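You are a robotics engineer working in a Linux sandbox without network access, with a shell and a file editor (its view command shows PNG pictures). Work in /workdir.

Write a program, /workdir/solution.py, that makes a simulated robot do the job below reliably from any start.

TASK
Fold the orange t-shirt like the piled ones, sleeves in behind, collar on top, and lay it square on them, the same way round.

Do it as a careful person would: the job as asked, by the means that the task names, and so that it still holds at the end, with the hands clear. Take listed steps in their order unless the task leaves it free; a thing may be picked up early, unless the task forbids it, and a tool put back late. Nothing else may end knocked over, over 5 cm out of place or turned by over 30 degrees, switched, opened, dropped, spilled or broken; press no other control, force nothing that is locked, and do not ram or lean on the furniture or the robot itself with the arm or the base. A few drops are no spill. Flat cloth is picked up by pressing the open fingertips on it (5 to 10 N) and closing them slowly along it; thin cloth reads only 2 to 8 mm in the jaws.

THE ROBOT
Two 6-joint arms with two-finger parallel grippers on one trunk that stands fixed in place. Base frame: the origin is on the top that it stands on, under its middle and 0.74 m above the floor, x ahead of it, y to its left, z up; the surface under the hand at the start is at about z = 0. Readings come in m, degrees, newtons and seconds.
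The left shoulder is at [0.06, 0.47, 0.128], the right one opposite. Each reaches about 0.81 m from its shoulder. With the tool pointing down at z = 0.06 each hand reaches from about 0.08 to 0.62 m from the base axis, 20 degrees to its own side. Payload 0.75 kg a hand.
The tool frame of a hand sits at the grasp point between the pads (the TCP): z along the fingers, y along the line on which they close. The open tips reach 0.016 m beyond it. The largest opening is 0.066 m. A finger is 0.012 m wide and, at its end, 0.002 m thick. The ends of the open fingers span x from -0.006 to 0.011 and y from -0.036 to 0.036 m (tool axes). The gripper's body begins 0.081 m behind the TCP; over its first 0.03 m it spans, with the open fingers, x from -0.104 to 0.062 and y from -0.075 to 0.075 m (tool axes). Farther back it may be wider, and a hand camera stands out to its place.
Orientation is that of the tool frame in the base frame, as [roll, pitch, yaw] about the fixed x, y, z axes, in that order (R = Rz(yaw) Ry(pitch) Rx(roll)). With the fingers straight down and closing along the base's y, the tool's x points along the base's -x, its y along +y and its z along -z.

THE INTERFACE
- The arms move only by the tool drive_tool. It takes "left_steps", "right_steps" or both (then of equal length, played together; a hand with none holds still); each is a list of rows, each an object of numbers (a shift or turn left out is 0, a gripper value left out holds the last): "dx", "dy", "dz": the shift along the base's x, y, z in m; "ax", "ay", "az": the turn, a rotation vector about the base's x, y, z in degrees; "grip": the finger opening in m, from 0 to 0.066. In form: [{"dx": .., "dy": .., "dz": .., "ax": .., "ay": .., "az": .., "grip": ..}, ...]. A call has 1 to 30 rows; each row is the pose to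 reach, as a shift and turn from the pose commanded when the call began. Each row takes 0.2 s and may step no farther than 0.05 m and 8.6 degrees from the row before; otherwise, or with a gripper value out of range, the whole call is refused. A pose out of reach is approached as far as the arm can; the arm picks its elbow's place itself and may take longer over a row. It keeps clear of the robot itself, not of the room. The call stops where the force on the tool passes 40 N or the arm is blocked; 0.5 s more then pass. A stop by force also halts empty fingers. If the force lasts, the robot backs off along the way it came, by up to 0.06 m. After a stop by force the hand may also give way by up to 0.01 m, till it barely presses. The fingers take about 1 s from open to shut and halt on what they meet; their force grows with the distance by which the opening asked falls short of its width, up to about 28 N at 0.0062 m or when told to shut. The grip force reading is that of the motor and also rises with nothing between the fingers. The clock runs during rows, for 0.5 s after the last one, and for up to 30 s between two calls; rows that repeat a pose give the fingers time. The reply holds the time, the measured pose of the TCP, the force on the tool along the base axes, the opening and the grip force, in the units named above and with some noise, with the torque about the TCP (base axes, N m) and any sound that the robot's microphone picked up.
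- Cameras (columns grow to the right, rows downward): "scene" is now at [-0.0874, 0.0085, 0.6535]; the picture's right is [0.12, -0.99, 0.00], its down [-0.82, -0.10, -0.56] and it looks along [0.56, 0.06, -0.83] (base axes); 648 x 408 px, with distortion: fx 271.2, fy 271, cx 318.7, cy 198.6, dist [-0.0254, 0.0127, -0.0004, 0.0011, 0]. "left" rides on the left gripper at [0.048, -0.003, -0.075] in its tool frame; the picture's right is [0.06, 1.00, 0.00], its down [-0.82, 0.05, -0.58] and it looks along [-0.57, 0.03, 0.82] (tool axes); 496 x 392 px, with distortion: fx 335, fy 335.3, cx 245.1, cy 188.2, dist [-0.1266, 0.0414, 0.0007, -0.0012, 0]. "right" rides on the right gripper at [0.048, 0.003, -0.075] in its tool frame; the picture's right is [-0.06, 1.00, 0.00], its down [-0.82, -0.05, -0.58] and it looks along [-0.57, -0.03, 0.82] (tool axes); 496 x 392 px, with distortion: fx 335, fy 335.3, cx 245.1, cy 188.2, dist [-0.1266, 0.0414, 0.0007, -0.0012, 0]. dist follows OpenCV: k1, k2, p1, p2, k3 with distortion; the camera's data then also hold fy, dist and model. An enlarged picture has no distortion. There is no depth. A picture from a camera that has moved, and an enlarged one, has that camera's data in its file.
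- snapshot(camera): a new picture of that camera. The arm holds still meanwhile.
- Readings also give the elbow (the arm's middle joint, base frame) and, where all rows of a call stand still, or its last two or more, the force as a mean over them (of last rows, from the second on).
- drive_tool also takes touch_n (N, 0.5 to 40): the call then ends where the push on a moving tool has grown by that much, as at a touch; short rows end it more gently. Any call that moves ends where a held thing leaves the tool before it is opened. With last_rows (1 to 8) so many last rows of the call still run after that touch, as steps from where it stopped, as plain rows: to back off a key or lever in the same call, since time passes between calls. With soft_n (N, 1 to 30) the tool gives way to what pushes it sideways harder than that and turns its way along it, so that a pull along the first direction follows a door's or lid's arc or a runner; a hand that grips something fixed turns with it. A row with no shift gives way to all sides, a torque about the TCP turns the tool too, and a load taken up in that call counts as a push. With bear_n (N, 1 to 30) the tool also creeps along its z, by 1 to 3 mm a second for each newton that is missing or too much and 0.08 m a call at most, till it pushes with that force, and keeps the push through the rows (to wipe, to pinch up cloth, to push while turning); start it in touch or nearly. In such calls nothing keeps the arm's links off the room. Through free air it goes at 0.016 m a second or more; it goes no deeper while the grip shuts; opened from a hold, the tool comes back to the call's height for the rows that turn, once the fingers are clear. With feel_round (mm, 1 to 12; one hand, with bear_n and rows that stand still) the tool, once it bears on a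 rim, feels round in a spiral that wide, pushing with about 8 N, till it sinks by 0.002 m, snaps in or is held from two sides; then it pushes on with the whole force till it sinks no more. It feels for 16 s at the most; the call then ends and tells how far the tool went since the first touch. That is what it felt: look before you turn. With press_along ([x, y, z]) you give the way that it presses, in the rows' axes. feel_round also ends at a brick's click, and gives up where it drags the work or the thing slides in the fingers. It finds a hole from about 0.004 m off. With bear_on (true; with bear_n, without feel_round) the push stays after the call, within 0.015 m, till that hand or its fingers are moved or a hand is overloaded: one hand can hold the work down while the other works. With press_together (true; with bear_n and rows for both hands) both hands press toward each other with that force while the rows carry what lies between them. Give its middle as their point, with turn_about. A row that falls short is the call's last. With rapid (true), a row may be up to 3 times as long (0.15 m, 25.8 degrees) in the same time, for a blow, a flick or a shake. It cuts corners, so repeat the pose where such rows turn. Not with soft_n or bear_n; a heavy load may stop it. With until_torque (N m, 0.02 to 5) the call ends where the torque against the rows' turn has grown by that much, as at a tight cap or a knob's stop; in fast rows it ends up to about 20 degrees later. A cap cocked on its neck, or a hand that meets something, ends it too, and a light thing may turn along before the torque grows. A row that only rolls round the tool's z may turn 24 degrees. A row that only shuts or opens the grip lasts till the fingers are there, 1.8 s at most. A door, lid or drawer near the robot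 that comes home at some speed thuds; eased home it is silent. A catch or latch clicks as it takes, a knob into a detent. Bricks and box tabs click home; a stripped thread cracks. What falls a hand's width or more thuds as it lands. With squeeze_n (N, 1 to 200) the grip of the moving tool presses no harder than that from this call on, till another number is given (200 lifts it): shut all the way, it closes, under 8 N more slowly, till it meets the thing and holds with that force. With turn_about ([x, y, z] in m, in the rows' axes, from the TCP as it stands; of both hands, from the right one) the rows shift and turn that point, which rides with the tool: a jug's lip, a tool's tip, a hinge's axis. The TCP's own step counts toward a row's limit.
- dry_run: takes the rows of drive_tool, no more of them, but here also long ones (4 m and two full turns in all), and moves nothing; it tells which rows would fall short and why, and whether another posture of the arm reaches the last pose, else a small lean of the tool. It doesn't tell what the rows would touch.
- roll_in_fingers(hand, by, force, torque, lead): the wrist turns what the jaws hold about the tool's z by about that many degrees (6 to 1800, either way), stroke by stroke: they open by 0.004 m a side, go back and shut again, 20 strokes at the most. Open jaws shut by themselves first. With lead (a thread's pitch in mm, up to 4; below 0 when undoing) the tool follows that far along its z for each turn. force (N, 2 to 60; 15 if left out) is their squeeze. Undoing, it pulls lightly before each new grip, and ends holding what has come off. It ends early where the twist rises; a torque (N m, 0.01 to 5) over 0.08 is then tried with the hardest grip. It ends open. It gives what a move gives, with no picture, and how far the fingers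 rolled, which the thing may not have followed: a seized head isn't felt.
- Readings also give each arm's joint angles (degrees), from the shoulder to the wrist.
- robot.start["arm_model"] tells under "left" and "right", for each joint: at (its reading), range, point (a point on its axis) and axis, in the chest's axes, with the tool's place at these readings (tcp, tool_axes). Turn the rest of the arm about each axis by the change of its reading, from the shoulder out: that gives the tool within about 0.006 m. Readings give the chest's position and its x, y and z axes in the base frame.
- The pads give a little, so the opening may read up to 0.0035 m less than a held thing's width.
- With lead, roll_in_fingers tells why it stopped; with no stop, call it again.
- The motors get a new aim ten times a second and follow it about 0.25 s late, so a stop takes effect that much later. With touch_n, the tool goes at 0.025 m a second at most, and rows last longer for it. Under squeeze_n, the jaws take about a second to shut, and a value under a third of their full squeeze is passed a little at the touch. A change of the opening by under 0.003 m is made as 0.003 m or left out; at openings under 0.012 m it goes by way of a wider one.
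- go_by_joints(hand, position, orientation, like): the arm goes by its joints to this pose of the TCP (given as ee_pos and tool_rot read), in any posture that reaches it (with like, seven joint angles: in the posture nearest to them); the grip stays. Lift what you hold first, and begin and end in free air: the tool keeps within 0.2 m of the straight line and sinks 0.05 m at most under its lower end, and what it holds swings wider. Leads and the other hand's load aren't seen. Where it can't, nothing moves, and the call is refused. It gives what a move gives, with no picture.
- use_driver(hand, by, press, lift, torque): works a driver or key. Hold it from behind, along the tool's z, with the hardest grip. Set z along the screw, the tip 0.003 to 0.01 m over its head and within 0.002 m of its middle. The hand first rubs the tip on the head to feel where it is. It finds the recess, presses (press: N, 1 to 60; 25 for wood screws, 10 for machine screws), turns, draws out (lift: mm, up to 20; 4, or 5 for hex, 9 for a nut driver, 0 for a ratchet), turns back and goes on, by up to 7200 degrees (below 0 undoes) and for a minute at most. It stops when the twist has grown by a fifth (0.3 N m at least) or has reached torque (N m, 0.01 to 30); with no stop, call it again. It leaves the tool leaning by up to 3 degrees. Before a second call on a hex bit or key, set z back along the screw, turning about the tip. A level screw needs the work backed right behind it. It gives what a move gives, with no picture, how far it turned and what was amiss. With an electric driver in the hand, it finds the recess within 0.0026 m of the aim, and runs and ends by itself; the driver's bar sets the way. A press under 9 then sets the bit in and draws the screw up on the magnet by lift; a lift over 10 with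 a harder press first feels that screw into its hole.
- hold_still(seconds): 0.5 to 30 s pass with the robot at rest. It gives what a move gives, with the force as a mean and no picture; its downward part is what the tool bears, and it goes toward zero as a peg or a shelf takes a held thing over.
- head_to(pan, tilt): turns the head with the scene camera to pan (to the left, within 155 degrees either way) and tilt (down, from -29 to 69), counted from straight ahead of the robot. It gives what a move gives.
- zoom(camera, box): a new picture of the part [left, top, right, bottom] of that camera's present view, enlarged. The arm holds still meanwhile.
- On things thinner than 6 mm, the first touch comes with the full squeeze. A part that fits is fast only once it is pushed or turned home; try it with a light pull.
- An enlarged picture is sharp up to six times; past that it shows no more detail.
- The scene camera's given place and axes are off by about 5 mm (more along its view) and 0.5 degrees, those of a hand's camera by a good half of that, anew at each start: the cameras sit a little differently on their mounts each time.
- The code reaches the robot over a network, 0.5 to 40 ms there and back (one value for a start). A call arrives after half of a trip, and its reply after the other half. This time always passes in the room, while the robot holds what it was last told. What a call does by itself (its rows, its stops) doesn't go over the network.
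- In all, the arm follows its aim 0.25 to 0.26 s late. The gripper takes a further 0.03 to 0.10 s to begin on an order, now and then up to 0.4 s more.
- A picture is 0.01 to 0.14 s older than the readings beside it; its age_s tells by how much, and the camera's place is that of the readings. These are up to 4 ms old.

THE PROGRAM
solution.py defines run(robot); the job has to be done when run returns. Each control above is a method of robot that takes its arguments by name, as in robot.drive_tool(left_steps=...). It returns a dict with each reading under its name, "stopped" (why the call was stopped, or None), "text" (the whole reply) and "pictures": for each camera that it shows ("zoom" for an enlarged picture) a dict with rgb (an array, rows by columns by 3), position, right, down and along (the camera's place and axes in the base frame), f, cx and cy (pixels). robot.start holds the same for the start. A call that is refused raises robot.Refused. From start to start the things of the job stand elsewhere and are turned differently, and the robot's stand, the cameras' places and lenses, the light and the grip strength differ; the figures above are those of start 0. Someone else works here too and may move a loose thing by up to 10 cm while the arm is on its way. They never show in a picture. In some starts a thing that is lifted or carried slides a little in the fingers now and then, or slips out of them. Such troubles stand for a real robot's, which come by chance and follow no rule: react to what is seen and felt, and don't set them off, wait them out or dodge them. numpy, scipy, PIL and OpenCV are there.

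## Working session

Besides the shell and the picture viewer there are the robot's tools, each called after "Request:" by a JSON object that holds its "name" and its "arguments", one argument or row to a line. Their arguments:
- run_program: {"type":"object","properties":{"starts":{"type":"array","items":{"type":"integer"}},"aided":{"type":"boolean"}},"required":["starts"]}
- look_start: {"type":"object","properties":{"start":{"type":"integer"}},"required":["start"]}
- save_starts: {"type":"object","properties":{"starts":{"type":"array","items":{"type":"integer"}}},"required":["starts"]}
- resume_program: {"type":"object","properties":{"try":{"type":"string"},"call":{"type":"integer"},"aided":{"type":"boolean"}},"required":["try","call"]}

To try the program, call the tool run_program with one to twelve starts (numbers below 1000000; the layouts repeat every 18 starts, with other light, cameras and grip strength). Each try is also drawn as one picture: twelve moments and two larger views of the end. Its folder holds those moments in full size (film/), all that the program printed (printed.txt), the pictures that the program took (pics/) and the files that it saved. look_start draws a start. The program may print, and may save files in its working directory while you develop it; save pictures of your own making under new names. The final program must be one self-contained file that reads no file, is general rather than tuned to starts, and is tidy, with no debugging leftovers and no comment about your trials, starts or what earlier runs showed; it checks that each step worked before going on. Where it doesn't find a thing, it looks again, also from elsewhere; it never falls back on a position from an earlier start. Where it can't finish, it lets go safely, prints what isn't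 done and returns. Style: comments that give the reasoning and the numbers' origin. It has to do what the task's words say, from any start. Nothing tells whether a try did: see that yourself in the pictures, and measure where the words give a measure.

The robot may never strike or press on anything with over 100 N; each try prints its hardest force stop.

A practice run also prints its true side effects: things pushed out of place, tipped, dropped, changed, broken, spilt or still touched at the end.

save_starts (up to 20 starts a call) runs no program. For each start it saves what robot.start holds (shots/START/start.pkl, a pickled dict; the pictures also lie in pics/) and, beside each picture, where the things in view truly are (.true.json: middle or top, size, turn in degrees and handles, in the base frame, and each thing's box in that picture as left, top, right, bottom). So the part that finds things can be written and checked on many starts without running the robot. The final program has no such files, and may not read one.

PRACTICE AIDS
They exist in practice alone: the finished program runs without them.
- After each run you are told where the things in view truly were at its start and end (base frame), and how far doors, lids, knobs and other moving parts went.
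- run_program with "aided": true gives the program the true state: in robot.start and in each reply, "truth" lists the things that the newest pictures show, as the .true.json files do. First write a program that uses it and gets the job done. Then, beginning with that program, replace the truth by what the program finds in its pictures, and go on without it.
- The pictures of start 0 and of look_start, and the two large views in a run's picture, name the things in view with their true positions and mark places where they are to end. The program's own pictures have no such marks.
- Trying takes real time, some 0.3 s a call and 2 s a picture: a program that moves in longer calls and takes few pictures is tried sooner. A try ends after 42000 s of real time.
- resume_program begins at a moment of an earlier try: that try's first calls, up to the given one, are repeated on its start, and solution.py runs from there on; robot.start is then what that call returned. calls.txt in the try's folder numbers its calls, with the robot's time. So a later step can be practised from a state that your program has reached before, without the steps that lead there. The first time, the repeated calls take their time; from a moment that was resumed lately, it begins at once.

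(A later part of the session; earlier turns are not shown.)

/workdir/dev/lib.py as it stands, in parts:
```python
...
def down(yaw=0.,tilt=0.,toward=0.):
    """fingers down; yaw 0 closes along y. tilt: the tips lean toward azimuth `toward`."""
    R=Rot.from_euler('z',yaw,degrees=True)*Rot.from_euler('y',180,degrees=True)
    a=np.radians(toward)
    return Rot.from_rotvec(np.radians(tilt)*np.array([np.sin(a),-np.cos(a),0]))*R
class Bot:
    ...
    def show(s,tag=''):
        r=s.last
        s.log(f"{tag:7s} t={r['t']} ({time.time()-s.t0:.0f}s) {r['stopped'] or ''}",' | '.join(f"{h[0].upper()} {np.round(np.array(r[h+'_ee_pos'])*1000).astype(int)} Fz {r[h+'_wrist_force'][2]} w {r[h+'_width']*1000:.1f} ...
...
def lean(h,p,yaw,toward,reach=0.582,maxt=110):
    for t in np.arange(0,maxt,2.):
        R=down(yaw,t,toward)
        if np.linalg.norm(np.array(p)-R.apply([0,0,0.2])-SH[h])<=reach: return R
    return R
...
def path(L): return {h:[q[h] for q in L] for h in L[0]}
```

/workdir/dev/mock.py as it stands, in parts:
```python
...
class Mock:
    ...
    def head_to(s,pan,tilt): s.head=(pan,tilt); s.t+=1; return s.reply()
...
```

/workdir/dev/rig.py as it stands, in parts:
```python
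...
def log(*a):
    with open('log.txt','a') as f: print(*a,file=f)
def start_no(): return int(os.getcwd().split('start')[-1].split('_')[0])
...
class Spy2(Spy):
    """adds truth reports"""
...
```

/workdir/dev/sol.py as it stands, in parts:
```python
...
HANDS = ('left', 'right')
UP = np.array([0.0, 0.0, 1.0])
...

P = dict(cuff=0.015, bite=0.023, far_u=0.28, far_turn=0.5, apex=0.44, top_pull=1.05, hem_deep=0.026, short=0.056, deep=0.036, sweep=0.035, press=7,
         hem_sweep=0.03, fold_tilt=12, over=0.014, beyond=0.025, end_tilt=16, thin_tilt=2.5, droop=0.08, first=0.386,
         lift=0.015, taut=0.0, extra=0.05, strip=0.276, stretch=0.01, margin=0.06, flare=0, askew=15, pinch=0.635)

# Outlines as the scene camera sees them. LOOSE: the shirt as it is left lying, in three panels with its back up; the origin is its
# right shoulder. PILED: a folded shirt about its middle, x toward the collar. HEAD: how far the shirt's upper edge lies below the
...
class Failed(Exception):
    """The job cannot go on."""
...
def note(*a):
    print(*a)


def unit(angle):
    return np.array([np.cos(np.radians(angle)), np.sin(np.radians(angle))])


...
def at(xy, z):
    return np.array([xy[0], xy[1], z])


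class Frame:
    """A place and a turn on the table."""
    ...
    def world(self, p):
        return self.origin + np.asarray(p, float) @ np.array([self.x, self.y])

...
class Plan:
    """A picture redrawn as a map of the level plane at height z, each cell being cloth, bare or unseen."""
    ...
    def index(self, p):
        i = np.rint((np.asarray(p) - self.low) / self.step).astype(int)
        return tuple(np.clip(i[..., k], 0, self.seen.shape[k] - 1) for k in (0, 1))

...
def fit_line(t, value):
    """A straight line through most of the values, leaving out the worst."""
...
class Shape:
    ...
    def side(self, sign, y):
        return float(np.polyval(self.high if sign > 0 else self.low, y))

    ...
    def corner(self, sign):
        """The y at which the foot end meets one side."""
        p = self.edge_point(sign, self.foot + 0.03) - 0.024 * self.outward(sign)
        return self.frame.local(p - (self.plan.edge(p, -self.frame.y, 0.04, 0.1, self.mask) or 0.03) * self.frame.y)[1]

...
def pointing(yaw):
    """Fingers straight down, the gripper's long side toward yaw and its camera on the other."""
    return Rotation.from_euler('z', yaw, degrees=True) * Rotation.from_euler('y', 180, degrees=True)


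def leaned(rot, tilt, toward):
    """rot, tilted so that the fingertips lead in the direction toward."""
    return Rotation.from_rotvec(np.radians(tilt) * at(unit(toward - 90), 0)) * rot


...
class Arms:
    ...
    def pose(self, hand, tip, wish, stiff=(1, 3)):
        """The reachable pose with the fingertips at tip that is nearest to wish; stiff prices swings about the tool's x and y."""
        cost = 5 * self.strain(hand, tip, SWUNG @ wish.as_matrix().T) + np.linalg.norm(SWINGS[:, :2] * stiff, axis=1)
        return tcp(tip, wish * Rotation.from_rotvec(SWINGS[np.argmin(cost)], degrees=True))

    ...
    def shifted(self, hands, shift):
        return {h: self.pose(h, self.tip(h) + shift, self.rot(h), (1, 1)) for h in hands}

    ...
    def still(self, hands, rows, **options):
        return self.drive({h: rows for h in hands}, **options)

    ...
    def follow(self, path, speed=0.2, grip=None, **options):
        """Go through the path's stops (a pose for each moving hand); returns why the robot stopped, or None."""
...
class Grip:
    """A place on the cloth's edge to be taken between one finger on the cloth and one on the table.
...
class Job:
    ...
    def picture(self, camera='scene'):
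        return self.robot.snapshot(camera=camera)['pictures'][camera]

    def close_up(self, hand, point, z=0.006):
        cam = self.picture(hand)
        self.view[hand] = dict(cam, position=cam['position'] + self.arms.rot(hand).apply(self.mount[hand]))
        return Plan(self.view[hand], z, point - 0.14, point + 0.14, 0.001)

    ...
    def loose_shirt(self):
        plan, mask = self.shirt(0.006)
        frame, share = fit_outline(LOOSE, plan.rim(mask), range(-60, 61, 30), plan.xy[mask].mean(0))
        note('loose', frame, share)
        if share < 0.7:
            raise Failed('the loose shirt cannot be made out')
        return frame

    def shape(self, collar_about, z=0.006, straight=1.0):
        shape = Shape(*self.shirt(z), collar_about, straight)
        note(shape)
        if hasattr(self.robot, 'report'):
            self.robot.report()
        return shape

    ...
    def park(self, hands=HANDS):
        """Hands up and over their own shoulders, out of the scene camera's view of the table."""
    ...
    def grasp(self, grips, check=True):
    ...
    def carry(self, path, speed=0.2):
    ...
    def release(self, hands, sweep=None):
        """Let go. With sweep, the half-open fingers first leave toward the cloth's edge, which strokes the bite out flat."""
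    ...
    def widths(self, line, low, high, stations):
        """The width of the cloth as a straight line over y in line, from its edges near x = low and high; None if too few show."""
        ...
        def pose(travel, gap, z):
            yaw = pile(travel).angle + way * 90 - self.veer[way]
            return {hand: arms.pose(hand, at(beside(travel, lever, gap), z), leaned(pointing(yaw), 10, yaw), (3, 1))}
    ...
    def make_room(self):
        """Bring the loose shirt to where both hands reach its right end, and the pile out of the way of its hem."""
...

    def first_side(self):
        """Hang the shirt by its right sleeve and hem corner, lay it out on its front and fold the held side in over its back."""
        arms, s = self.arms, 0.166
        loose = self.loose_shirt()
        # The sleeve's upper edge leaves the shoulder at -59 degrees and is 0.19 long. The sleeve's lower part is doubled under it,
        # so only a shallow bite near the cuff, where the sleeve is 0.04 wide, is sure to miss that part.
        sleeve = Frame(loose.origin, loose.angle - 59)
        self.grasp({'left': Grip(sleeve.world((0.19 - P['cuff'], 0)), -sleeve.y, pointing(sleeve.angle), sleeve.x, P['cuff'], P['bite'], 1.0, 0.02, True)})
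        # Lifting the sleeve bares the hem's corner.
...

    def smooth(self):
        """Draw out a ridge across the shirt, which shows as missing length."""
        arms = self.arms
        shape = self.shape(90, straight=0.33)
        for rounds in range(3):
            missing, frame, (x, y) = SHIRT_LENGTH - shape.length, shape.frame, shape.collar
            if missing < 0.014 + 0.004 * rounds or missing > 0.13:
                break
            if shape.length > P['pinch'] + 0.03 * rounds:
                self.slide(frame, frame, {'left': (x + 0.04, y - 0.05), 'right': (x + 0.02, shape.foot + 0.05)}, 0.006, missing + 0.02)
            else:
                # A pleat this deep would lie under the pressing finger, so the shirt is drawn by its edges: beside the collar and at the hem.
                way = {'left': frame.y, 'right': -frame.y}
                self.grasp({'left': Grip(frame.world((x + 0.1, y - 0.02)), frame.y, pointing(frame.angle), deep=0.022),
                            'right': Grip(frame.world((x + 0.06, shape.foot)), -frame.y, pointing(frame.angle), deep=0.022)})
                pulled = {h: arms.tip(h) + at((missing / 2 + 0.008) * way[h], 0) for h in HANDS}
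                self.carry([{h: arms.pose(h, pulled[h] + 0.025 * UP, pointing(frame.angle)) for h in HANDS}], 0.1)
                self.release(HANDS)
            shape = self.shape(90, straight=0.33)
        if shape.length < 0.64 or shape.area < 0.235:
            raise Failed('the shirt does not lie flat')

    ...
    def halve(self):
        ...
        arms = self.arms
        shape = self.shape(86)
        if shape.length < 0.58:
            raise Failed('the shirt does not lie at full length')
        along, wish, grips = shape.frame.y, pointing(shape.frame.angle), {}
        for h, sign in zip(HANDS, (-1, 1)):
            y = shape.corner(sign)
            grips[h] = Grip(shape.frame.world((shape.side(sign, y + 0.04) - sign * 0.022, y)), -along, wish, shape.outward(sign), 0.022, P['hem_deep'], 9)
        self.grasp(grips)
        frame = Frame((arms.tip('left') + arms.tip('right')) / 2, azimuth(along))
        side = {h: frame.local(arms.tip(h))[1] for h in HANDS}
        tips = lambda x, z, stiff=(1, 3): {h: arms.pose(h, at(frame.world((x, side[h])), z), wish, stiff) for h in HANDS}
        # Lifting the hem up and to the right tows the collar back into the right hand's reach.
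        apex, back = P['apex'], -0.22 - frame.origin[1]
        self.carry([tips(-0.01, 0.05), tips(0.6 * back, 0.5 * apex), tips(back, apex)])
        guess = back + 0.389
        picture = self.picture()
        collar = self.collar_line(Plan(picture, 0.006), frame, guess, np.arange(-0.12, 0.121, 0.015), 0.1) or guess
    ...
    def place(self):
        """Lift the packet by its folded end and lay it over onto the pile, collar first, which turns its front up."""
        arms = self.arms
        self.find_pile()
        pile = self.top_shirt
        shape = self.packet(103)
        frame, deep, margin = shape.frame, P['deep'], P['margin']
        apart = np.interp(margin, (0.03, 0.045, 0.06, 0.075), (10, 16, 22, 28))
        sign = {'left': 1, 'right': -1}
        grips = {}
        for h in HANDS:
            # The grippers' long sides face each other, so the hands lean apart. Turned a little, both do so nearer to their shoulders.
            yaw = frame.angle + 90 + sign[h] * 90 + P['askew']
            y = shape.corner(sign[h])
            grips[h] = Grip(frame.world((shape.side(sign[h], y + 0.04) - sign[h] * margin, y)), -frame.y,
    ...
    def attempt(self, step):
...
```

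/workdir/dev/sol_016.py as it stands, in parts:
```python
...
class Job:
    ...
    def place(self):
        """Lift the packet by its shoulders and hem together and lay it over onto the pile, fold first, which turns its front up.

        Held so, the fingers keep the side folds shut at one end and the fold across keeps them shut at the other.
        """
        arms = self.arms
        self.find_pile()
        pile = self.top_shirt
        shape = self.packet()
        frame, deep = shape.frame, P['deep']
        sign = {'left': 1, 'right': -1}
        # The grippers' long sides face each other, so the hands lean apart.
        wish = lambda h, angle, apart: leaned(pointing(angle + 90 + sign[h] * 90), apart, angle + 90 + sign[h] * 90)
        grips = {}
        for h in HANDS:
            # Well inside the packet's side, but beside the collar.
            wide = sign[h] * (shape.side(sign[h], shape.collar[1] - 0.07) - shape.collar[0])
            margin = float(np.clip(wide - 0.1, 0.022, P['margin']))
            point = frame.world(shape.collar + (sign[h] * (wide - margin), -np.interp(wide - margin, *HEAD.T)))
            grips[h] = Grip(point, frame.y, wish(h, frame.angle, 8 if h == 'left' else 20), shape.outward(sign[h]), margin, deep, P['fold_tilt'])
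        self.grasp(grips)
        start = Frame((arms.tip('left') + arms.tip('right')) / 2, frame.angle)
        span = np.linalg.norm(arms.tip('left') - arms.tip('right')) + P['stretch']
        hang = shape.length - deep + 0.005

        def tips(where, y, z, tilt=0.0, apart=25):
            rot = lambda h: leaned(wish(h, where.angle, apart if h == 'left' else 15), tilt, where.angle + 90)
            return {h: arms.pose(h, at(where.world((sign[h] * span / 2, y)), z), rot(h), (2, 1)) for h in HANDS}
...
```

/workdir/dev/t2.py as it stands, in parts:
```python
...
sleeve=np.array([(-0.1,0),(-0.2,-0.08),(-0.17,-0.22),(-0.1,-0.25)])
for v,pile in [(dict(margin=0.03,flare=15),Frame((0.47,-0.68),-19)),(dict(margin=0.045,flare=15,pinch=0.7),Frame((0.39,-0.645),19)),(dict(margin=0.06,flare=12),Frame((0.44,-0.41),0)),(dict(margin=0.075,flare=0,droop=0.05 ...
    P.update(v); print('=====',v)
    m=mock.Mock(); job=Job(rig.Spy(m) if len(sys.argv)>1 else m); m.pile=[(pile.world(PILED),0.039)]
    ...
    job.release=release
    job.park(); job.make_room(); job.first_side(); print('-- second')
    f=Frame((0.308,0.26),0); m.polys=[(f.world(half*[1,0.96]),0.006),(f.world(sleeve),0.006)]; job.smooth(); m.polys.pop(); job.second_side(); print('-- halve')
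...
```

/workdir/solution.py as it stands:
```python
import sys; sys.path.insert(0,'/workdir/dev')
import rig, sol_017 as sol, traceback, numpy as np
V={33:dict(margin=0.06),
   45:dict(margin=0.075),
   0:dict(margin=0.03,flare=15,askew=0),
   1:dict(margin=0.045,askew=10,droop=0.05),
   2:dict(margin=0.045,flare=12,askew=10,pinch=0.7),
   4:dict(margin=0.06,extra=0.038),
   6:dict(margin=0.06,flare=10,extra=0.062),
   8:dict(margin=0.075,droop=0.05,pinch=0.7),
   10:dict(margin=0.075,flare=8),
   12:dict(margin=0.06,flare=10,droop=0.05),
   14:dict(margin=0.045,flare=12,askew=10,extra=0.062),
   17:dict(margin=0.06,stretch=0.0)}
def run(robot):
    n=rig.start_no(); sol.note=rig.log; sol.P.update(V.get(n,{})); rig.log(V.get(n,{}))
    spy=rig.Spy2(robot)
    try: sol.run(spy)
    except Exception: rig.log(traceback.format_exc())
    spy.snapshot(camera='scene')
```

View /workdir/view/t.png

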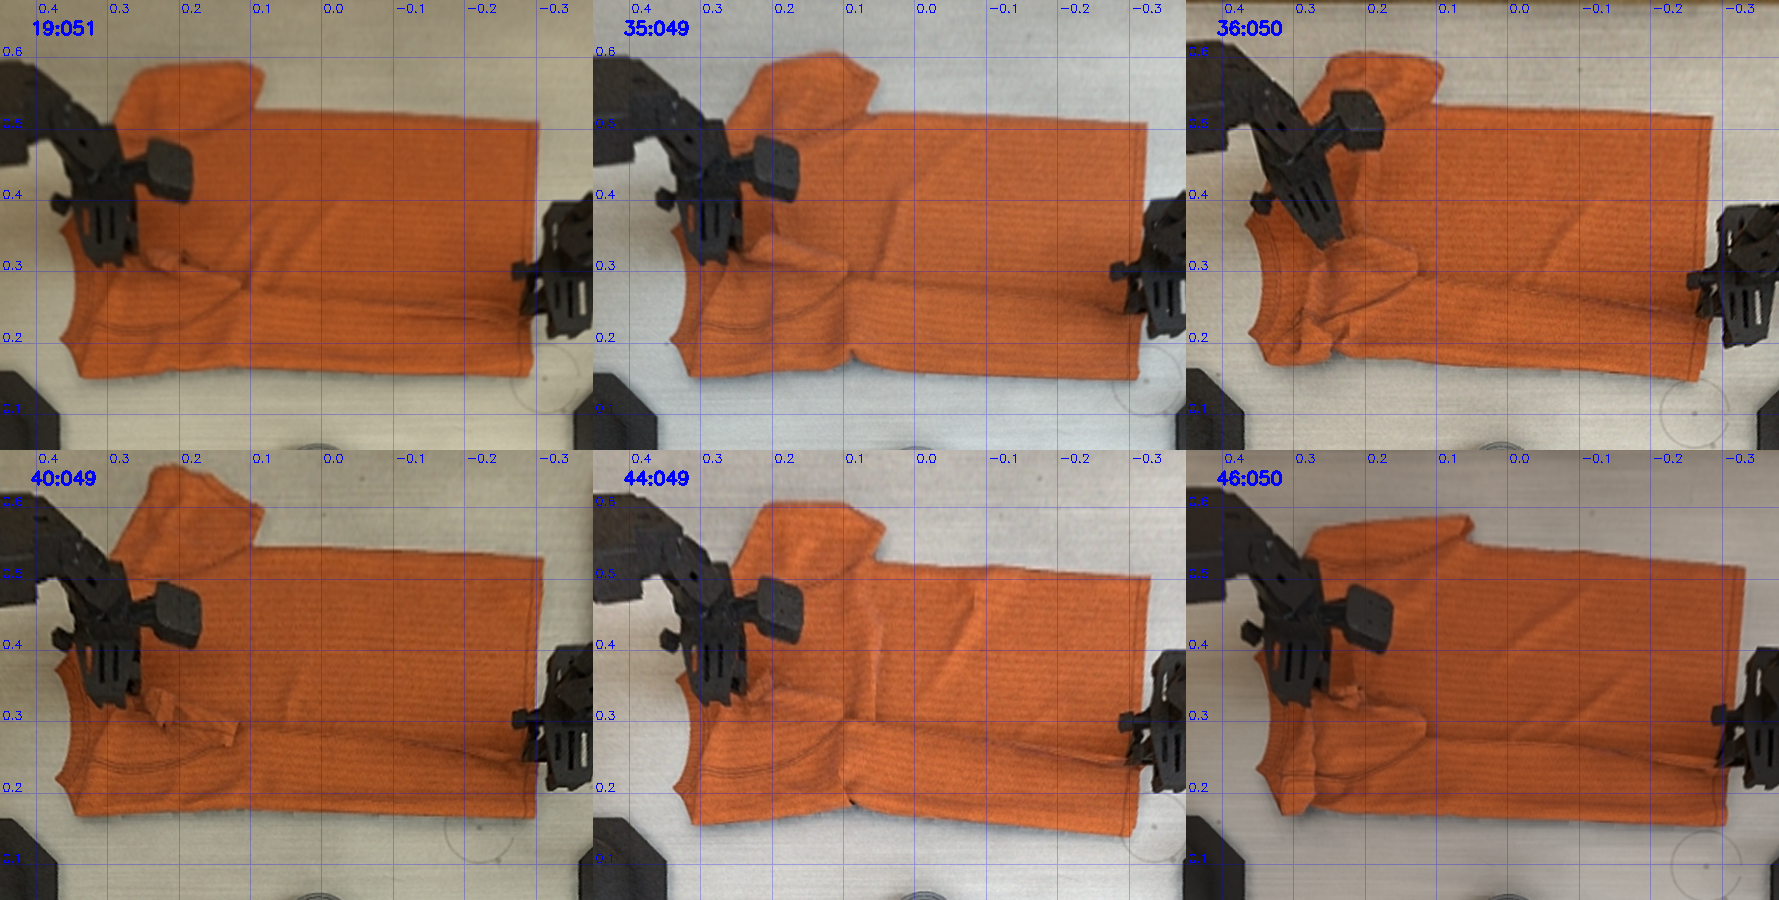

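```bash
cd /workdir; python - <<'E'
s=open('dev/sol.py').read()
a=s.index("    def first_side(self):"); b=s.index("    def smooth(self):")
new='''    def take_side(self):
        """Take the loose shirt by its right side: the left hand at the cuff's upper corner, the right one at the hem's corner."""
        arms = self.arms
        loose = self.loose_shirt()
        # The sleeve's upper edge leaves the shoulder at -59 degrees and is 0.19 long. The sleeve's lower part is doubled under it,
        # so only a shallow bite near the cuff, where the sleeve is 0.04 wide, is sure to miss that part.
        sleeve = Frame(loose.origin, loose.angle - 59)
        self.grasp({'left': Grip(sleeve.world((0.175, 0)), -sleeve.y, pointing(sleeve.angle), sleeve.x, 0.015, 0.023, 1.0, 0.02, True)})
        # Lifting the sleeve bares the hem's corner.
        lying = arms.shifted(['left'], 0.01 * UP)
        self.carry([arms.shifted(['left'], [0, 0.02, 0.06]), {'left': arms.pose('left', at(loose.world((0, 0.125)), 0.23), pointing(-70))}])
        try:
            self.grasp({'right': Grip(loose.world((0.045, -0.094)), unit(loose.angle - 96), pointing(loose.angle - 6), unit(loose.angle - 6))}, False)
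        except Again:
            self.park(['right'])
            arms.follow([lying])
            raise

    def shorten_sleeve(self):
        """Held at the cuff, the shoulder would hang in a pleat. So the sleeve is spread on bare table and taken again at half length."""
        arms, top, above = self.arms, P['pre'], P['above']

        def tips(x, z, yaw, slack=0.0):
            """With the hem's corner held higher than the cuff, the sleeve's upper edge hangs straight down."""
            return {'left': arms.pose('left', np.array([x, 0.22 * (1 - slack), z]), pointing(yaw), (1, 5)),
                    'right': arms.pose('right', np.array([max(x, 0.21), -0.285 * (1 - slack), z + above - 0.8 * slack]), pointing(-90), (1, 5))}
        self.carry([arms.shifted(HANDS, 0.05 * UP), tips(0.335, 0.32, -90, 0.17), tips(0.43, top - 0.05, -90), tips(0.54, top, -90)])
        self.picture()
        self.carry([tips(0.49, 0.33, -100), tips(0.24, 0.07, -150), tips(0.18, 0.02, -165)])
        # The upper edge now runs away from the robot, 9 degrees to the left.
        line = Frame(arms.tip('left'), 9)
        arms.still(['left'], [{'grip': 0.035}])
        arms.follow([arms.shifted(['left'], 0.07 * UP)])
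        arms.follow([{'left': arms.pose('left', at(line.world((0.12, 0)), 0.16), pointing(-171))}], grip=0.066)
        self.picture()
        plan = self.close_up('left', line.world((0.08, 0)))
        found = [(t, plan.edge(line.world((t, 0)), line.y, 0.06, 0.11)) for t in np.arange(0.04, 0.121, 0.01)]
        found = np.array([f for f in found if f[1] is not None])
        note('  sleeve', np.round(found.T, 3).tolist())
        if len(found) < 4:
            raise Failed('the sleeve does not lie spread')
        slope, offset = fit_line(*found.T)
        edge = Frame(line.world((0, offset)), line.angle + np.degrees(np.arctan(slope)))
        self.grasp({'left': Grip(edge.world((0.168 - P['s'], 0)), edge.y, pointing(edge.angle + 180))}, False)

    def shoulder(self):
        """How far the near fold lies from the collar's near tip while the flap is held; None if either does not show."""
        plan = Plan(self.picture(), 0.008)
        head = [(x, plan.edge(np.array([x, 0.33]), unit(90), 0.09, 0.09)) for x in np.arange(0.1, 0.28, 0.003)]
        head = np.array([h for h in head if h[1] is not None]) + (0, 0.33)
        note('  head', np.round(head.T, 3).tolist())
        if len(head) < 15:
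            return None
        tip = head[np.argmax(ndimage.uniform_filter1d(head[:, 1], 3))]
        found = [plan.edge(tip - (0.06, below), unit(180), 0.05, 0.09) for below in np.arange(0.05, 0.101, 0.01)]
        found = [0.06 + f for f in found if f is not None]
        note('  shoulder', tip, np.round(found, 3))
        return float(np.median(found)) if len(found) >= 3 else None

    def first_side(self):
        """Hang the shirt by its right side, lay it out on its front and fold the held side in over its back."""
        arms, s = self.arms, P['s']
        self.take_side()
        self.shorten_sleeve()
        y = {'left': 0.311 - 0.55 * s + P['taut'] / 2, 'right': -0.285 - P['taut'] / 2}
        longer = 0.857 * s - 0.022

        def tips(left, right, yaw=-90, lean=0.0, slack=0.0):
            """Hands at those (x, z); the left one's fingertips lead toward the robot by lean."""
            wish = {'left': leaned(pointing(yaw), lean, 180), 'right': pointing(-90)}
            return {h: arms.pose(h, np.array([x, y[h] * (1 - slack), z]), wish[h], (1, 5)) for h, (x, z) in zip(HANDS, (left, right))}
        up = longer - P['droop']
        top = P['top'] - up
        self.carry([arms.shifted(HANDS, 0.05 * UP), tips((0.31, 0.2), (0.29, 0.22), -125), tips((0.39, 0.38 + up), (0.39, 0.38)),
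                    tips((0.485, top - 0.03 + up), (0.485, top - 0.03)), tips((0.578, top + up), (0.578, top))])
        self.robot.head_to(pan=0, tilt=25)
        self.picture()
        self.robot.head_to(pan=0, tilt=50)
        # Down and back at 45 degrees lays the hanging cloth out; then the flap goes up and over.
        back = P['back']
        self.carry([tips((0.535, 0.5 + up), (0.543, 0.5)), tips((0.19, 0.23 + up / 2), (0.221, 0.203)), tips((back + 0.02, 0.17), (0.145, 0.135))])
        self.picture()
        self.carry([tips((back, 0.13), (0.133, 0.088)), tips((back + 0.08, 0.1), (0.179, 0.054), lean=P['lean'] / 2),
                    tips((back + 0.14, 0.03), (0.193, 0.024), lean=P['lean'])])
        # The flap is stopped short, as it can be drawn farther but not pushed back. A fold moves by half of what the hand does.
        # The body is 0.497 wide and is to end 0.276 wide, so one fold leaves 0.386, and 0.06 beside the collar's tip.
        shoulder = self.shoulder()
        width = self.widths(Frame((0.13, 0), 0), 0.0, P['first'], np.arange(0.0, -0.29, -0.02))
        more = [0.05 if shoulder is None else float(np.clip(2 * (shoulder - P['beside']), 0, 0.12)),
                0.02 if width is None else float(np.clip(2 * (np.polyval(width, y['right']) - P['first']), 0, 0.06))]
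        note('  more', more, width)
        self.carry([tips((back + 0.14 + more[0], 0.018), (0.193 + more[1], 0.018), lean=P['lean'])], 0.12)
        self.picture()
        self.release(HANDS)

'''
s=s[:a]+new+s[b:]
a=s.index("P = dict("); b=s.index("# Outlines as the scene")
s=s[:a]+'''P = dict(s=0.1, pre=0.46, above=0.08, droop=0.0, top=0.66, back=0.06, lean=30, beside=0.06, taut=0.005,
         far_u=0.285, far_turn=0.5, apex=0.44, top_pull=1.05, hem_deep=0.026, short=0.056, deep=0.036, sweep=0.035, press=7,
         hem_sweep=0.03, fold_tilt=12, over=0.014, beyond=0.025, end_tilt=16, thin_tilt=2.5, first=0.386,
         strip=0.276, stretch=0.01, span=0.21, flare=12, askew=10, pinch=0.635)

'''+s[b:]
# foot grasp from the scene camera alone
old=s[s.index("        frame, deep, margin = shape.frame, P['deep'], P['margin']"):s.index("        self.grasp(grips)\n        start = Frame(")]
s=s.replace(old,'''        frame, deep = shape.frame, P['deep']
        sign = {'left': 1, 'right': -1}
        # The far side shows its upper edge, 0.03 high, which makes the packet's middle seem 0.008 too far.
        middle = (shape.side(1, shape.foot + 0.04) + shape.side(-1, shape.foot + 0.04)) / 2 - 0.008
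        grips = {}
        for h in HANDS:
            # The grippers' long sides face each other, so the hands lean apart. Turned a little, both do so nearer to their shoulders.
            yaw = frame.angle + 90 + sign[h] * 90 + P['askew']
            grips[h] = Grip(frame.world((middle + sign[h] * P['span'] / 2, shape.corner(sign[h]))), -frame.y,
                            leaned(pointing(yaw), 14 if h == 'left' else 24, yaw), deep=deep, tilt=P['fold_tilt'])
''')
open('dev/sol.py','w').write(s)
t=open('dev/t2.py').read()
a=t.index("for v,pile in"); b=t.index("    P.update(v)")
t=t[:a]+"for v,pile in [(dict(),Frame((0.47,-0.68),-19)),(dict(pre=0.58,above=0.0,back=0.03,s=0.085,pinch=0.7),Frame((0.39,-0.645),19)),(dict(span=0.225,flare=15,top=0.68),Frame((0.44,-0.41),0))]:\n"+t[b:]
t=t.replace("    job.park(); job.make_room()","""    olde=job.shorten_sleeve
    def shorten():
        m.polys=[(np.array([(0.17,0.23),(0.5,0.29),(0.5,0.0),(0.2,0.05)]),0.006)]; olde()
        g=Frame((0.27,0.3),0); m.polys=[(g.world(half*[1,1]-[0.01,0]),0.006)]
    job.shorten_sleeve=shorten
    job.park(); job.make_room()""")
open('dev/t2.py','w').write(t)
E
timeout 550 python dev/t2.py 2>&1 | grep -E '!!|^t |Error|Failed|=====|shoulder|more|sleeve|line ' | cut -c1-220
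```

```text
===== {}
  sleeve [[0.04, 0.05, 0.06, 0.07, 0.08, 0.09, 0.1, 0.11, 0.12], [0.012, 0.012, 0.013, 0.013, 0.013, 0.013, 0.014, 0.013, 0.014]]
   !! own base first_side.carry ((0.029), 'right', 0, ((0.13), (-0.29), (0.1)))
  shoulder [0.184 0.358] [0.067 0.067 0.067 0.067 0.067 0.067]
  more [0.013999999999999846, 0.007999999999999785] [-1.72324731e-16  3.90000000e-01]
  more {'left': 0.04313561897104972, 'right': 0.03220772190324981} None
  collar line 0.196 []
  collar line 0.196 []
  collar line 0.196 []
t 255.6000000000001
===== {'pre': 0.58, 'above': 0.0, 'back': 0.03, 's': 0.085, 'pinch': 0.7}
  sleeve [[0.04, 0.05, 0.06, 0.07, 0.08, 0.09, 0.1, 0.11, 0.12], [0.012, 0.012, 0.013, 0.013, 0.013, 0.013, 0.014, 0.013, 0.014]]
   !! own base first_side.carry ((0.029), 'right', 0, ((0.13), (-0.29), (0.1)))
  shoulder [0.184 0.358] [0.067 0.067 0.067 0.067 0.067 0.067]
  more [0.013999999999999846, 0.007999999999999785] [-1.72324731e-16  3.90000000e-01]
  more {'left': 0.04313561897104972, 'right': 0.03220772190324981} None
  collar line 0.196 []
  collar line 0.196 []
  collar line 0.196 []
   !! own base release.release ((0.024), 'right', 12, ((0.2), (-0.33), (0.08)))
   !! own base release.release ((0.024), 'right', 12, ((0.2), (-0.33), (0.11)))
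   !! own base release.park ((0.024), 'right', 12, ((0.2), (-0.33), (0.14)))
t 258.5000000000001
===== {'span': 0.225, 'flare': 15, 'top': 0.68}
  sleeve [[0.04, 0.05, 0.06, 0.07, 0.08, 0.09, 0.1, 0.11, 0.12], [0.012, 0.012, 0.013, 0.013, 0.013, 0.013, 0.014, 0.013, 0.014]]
   !! first_side.carry left 1 [0.57 0.27 0.67] j5 135 ... [0.57 0.27 0.67] j5 135
   !! own base first_side.carry ((0.029), 'right', 0, ((0.13), (-0.29), (0.1)))
  shoulder [0.184 0.358] [0.067 0.067 0.067 0.067 0.067 0.067]
  more [0.013999999999999846, 0.007999999999999785] [-1.72324731e-16  3.90000000e-01]
  more {'left': 0.04313561897104972, 'right': 0.03220772190324981} None
  collar line 0.196 []
  collar line 0.196 []
  collar line 0.196 []
t 256.5000000000001
```

```bash
cd /workdir; cp dev/sol.py dev/sol_018.py; cat > dev/wrap_018.py <<'E'
import sys; sys.path.insert(0,'/workdir/dev')
import rig, sol_018 as sol, traceback, numpy as np
V={0:dict(),
   1:dict(pre=0.58,above=0.0),
   10:dict(s=0.085,back=0.04,taut=0.015),
   33:dict(s=0.115,droop=0.03,top=0.65,taut=0.01)}
def run(robot):
    n=rig.start_no(); sol.note=rig.log; sol.P.update(V.get(n,{})); rig.log(V.get(n,{}))
    spy=rig.Spy2(robot)
    try:
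        job=sol.Job(spy); job.park()
        for step in (job.make_room, job.first_side, job.smooth, job.second_side): job.attempt(step)
        job.shape(90)
    except Exception: rig.log(traceback.format_exc())
E
cp dev/wrap_018.py solution.py
```

```text
(no output)
```

Request:
{"name": "run_program", "arguments": {
  "starts": [0,1,10,33],
  "aided": true
}}

```text
start 0: the program ran to its end; ended at 119 s after 102 calls; force stops 0; side effects: none; picture: runs/018_start0/film.png
truly, at the start (base frame, m): work t-shirt middle [0.305, 0.002, 0.007], its own corners (two of the hem, then the upper outer ends) [[0.471, 0.162, 0.002], [0.259, -0.288, 0.002], [0.268, -0.342, 0.008], [0.506, 0.33, 0.018]], the middle of its top edge [0.261, 0.04, 0.01], 46% lying open
truly, at the end (base frame, m): work t-shirt middle [0.291, 0.056, 0.008], its own corners (two of the hem, then the upper outer ends) [[0.307, -0.293, 0.01], [0.241, -0.305, 0.012], [0.258, 0.204, 0.037], [0.304, 0.221, 0.03]], the middle of its top edge [0.289, 0.351, 0.002], 51% lying open; folded work t-shirt middle [0.38, -0.591, 0.029], turned -99.0 degrees; folded work t-shirt middle [0.394, -0.602, 0.009], turned -101.0 degrees

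start 1: the program ran to its end; ended at 106 s after 93 calls; force stops 0; side effects: none; picture: runs/018_start1/film.png
truly, at the start (base frame, m): work t-shirt middle [0.359, -0.02, 0.007], its own corners (two of the hem, then the upper outer ends) [[0.499, 0.163, 0.002], [0.356, -0.313, 0.002], [0.373, -0.365, 0.008], [0.509, 0.335, 0.018]], the middle of its top edge [0.309, 0.012, 0.01], 45% lying open
truly, at the end (base frame, m): work t-shirt middle [0.283, 0.056, 0.008], its own corners (two of the hem, then the upper outer ends) [[0.318, -0.291, 0.015], [0.252, -0.297, 0.015], [0.242, 0.204, 0.044], [0.334, 0.197, 0.037]], the middle of its top edge [0.271, 0.352, 0.002], 51% lying open; folded work t-shirt middle [0.381, -0.633, 0.029], turned -71.0 degrees; folded work t-shirt middle [0.396, -0.637, 0.009], turned -74.0 degrees

start 10: the program ran to its end; ended at 123 s after 103 calls; force stops 0; side effects: none; picture: runs/018_start10/film.png
truly, at the start (base frame, m): work t-shirt middle [0.364, 0.006, 0.007], its own corners (two of the hem, then the upper outer ends) [[0.551, 0.14, 0.002], [0.276, -0.274, 0.002], [0.277, -0.329, 0.008], [0.61, 0.301, 0.018]], the middle of its top edge [0.325, 0.05, 0.01], 46% lying open
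truly, at the end (base frame, m): work t-shirt middle [0.265, 0.064, 0.007], its own corners (two of the hem, then the upper outer ends) [[0.303, -0.29, 0.01], [0.222, -0.301, 0.02], [0.227, 0.214, 0.03], [0.291, 0.183, 0.026]], the middle of its top edge [0.262, 0.367, 0.002], 52% lying open; folded work t-shirt middle [0.432, -0.585, 0.029], turned -94.0 degrees; folded work t-shirt middle [0.448, -0.599, 0.009], turned -97.0 degrees

start 33: the program ran to its end; ended at 127 s after 106 calls; force stops 0; side effects: none; picture: runs/018_start33/film.png
truly, at the start (base frame, m): work t-shirt middle [0.378, -0.024, 0.007], its own corners (two of the hem, then the upper outer ends) [[0.462, 0.191, 0.002], [0.457, -0.307, 0.002], [0.488, -0.352, 0.008], [0.423, 0.358, 0.018]], the middle of its top edge [0.321, -0.008, 0.01], 46% lying open
truly, at the end (base frame, m): work t-shirt middle [0.276, 0.052, 0.007], its own corners (two of the hem, then the upper outer ends) [[0.31, -0.307, 0.019], [0.232, -0.31, 0.019], [0.21, 0.248, 0.033], [0.29, 0.189, 0.042]], the middle of its top edge [0.27, 0.357, 0.002], 54% lying open; folded work t-shirt middle [0.391, -0.625, 0.029], turned -106.0 degrees; folded work t-shirt middle [0.403, -0.629, 0.009], turned -109.0 degrees
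```

```bash
cd /workdir; grep -E "Shape|shoulder|more|sleeve \[|MISS|AGAIN|flap|Error" runs/018_*/log.txt | cut -c1-230; python dev/after.py 018 all 4 0.0014 0.02 0.7 -0.38 0.42
```

```text
runs/018_start0/log.txt:  sleeve [[0.04, 0.05, 0.06, 0.07, 0.08, 0.09, 0.1, 0.11, 0.12], [0.009, 0.008, 0.009, 0.01, 0.01, 0.012, 0.013, 0.013, 0.015]]
runs/018_start0/log.txt:  shoulder [0.208 0.354] [0.103 0.103 0.099 0.093 0.087 0.077]
runs/018_start0/log.txt:  more [0.0719999999999999, 0.031825892857142324] [0.06160714 0.419625  ]
runs/018_start0/log.txt:Shape Frame([0.359 0.02 ], -2.2) length 0.653 widths 0.396 0.406 collar->low 0.133 ->high 0.262 notch 0.016 area 0.260
runs/018_start0/log.txt:Shape Frame([0.36  0.022], -0.9) length 0.686 widths 0.384 0.401 collar->low 0.133 ->high 0.250 notch 0.016 area 0.270
runs/018_start0/log.txt:Shape Frame([0.36  0.022], -0.9) length 0.685 widths 0.385 0.401 collar->low 0.134 ->high 0.251 notch 0.016 area 0.270
runs/018_start0/log.txt:  flap {'left': array([ 0.1329989 , -0.10388806]), 'right': array([ 0.10596905, -0.61914037])} {'left': np.float64(-50.196579085505505), 'right': 0.0} {'left': np.float64(0.27372810962899197), 'right': 0.27
runs/018_start0/log.txt:  more {'left': 0.07027754065299119, 'right': 0.06358143272138479} [-0.01824315  0.30377229]
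runs/018_start0/log.txt:Shape Frame([0.3   0.018], 0.2) length 0.684 widths 0.276 0.285 collar->low 0.126 ->high 0.150 notch 0.018 area 0.187
runs/018_start1/log.txt:  sleeve [[0.04, 0.05, 0.06, 0.07, 0.08, 0.09, 0.1, 0.11, 0.12], [0.026, 0.026, 0.025, 0.026, 0.027, 0.028, 0.03, 0.032, 0.032]]
runs/018_start1/log.txt:  shoulder [0.196 0.365] [0.105 0.107 0.107 0.105 0.103 0.101]
runs/018_start1/log.txt:  more [0.08999999999999991, 0.04371785714285692] [0.03214286 0.4171    ]
runs/018_start1/log.txt:Shape Frame([0.348 0.02 ], 1.6) length 0.683 widths 0.383 0.389 collar->low 0.137 ->high 0.246 notch 0.022 area 0.268
runs/018_start1/log.txt:Shape Frame([0.348 0.02 ], 1.6) length 0.683 widths 0.383 0.389 collar->low 0.137 ->high 0.246 notch 0.022 area 0.268
runs/018_start1/log.txt:  flap {'left': array([ 0.13122028, -0.0979929 ]), 'right': array([ 0.09871824, -0.61381717])} {'left': np.float64(-46.815008193851526), 'right': 0.0} {'left': np.float64(0.27540536899954837), 'right': 0.27
runs/018_start1/log.txt:  more {'left': 0.0547544444172362, 'right': 0.05267899626435102} [0.00082054 0.29883182]
runs/018_start1/log.txt:Shape Frame([0.287 0.014], 3.1) length 0.688 widths 0.269 0.285 collar->low 0.138 ->high 0.131 notch 0.023 area 0.185
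runs/018_start10/log.txt:  sleeve [[0.04, 0.05, 0.06, 0.07, 0.08, 0.09, 0.1, 0.11, 0.12], [0.004, 0.004, 0.005, 0.006, 0.007, 0.008, 0.008, 0.009, 0.011]]
runs/018_start10/log.txt:  shoulder [0.193 0.373] [0.098 0.098 0.096 0.094 0.092 0.09 ]
runs/018_start10/log.txt:  more [0.0699999999999999, 0.0038154761904760637] [0.02071429 0.39396667]
runs/018_start10/log.txt:Shape Frame([0.339 0.036], -0.6) length 0.659 widths 0.378 0.386 collar->low 0.137 ->high 0.241 notch 0.019 area 0.257
runs/018_start10/log.txt:Shape Frame([0.341 0.039], -0.1) length 0.690 widths 0.368 0.381 collar->low 0.128 ->high 0.240 notch 0.018 area 0.267
runs/018_start10/log.txt:Shape Frame([0.341 0.039], -0.1) length 0.691 widths 0.367 0.381 collar->low 0.128 ->high 0.239 notch 0.019 area 0.267
runs/018_start10/log.txt:  flap {'left': array([ 0.12854103, -0.10405723]), 'right': array([ 0.08965349, -0.63473286])} {'left': np.float64(-58.21375209199152), 'right': 0.0} {'left': np.float64(0.2708249232401324), 'right': 0.276
runs/018_start10/log.txt:  more {'left': 0.06361065210698391, 'right': 0.05379209354413094} [-0.0122632   0.29789446]
runs/018_start10/log.txt:Shape Frame([0.282 0.033], 1.3) length 0.688 widths 0.265 0.281 collar->low 0.133 ->high 0.132 notch 0.018 area 0.185
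runs/018_start33/log.txt:  sleeve [[0.04, 0.05, 0.06, 0.07, 0.08, 0.09, 0.1, 0.11, 0.12], [0.023, 0.023, 0.023, 0.023, 0.024, 0.025, 0.026, 0.027, 0.027]]
runs/018_start33/log.txt:  shoulder [0.187 0.361] [0.096 0.096 0.094 0.094 0.092 0.092]
runs/018_start33/log.txt:  more [0.0679999999999999, 0.003907142857142665] [0.02964286 0.39655   ]
runs/018_start33/log.txt:Shape Frame([0.327 0.019], 0.1) length 0.669 widths 0.382 0.385 collar->low 0.139 ->high 0.243 notch 0.019 area 0.261
runs/018_start33/log.txt:Shape Frame([0.328 0.018], 0.6) length 0.686 widths 0.366 0.384 collar->low 0.133 ->high 0.233 notch 0.018 area 0.264
runs/018_start33/log.txt:Shape Frame([0.328 0.018], 0.6) length 0.686 widths 0.366 0.384 collar->low 0.133 ->high 0.233 notch 0.018 area 0.264
runs/018_start33/log.txt:  flap {'left': array([ 0.1456046 , -0.09612704]), 'right': array([ 0.10585608, -0.61585466])} {'left': np.float64(-55.88270461453787), 'right': 0.0} {'left': np.float64(0.27336488966554023), 'right': 0.27
runs/018_start33/log.txt:  more {'left': 0.03793441962785471, 'right': 0.02534621168305351} [0.00677591 0.28873865]
runs/018_start33/log.txt:Shape Frame([0.274 0.022], 1.0) length 0.682 widths 0.285 0.279 collar->low 0.138 ->high 0.148 notch 0.018 area 0.189
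```

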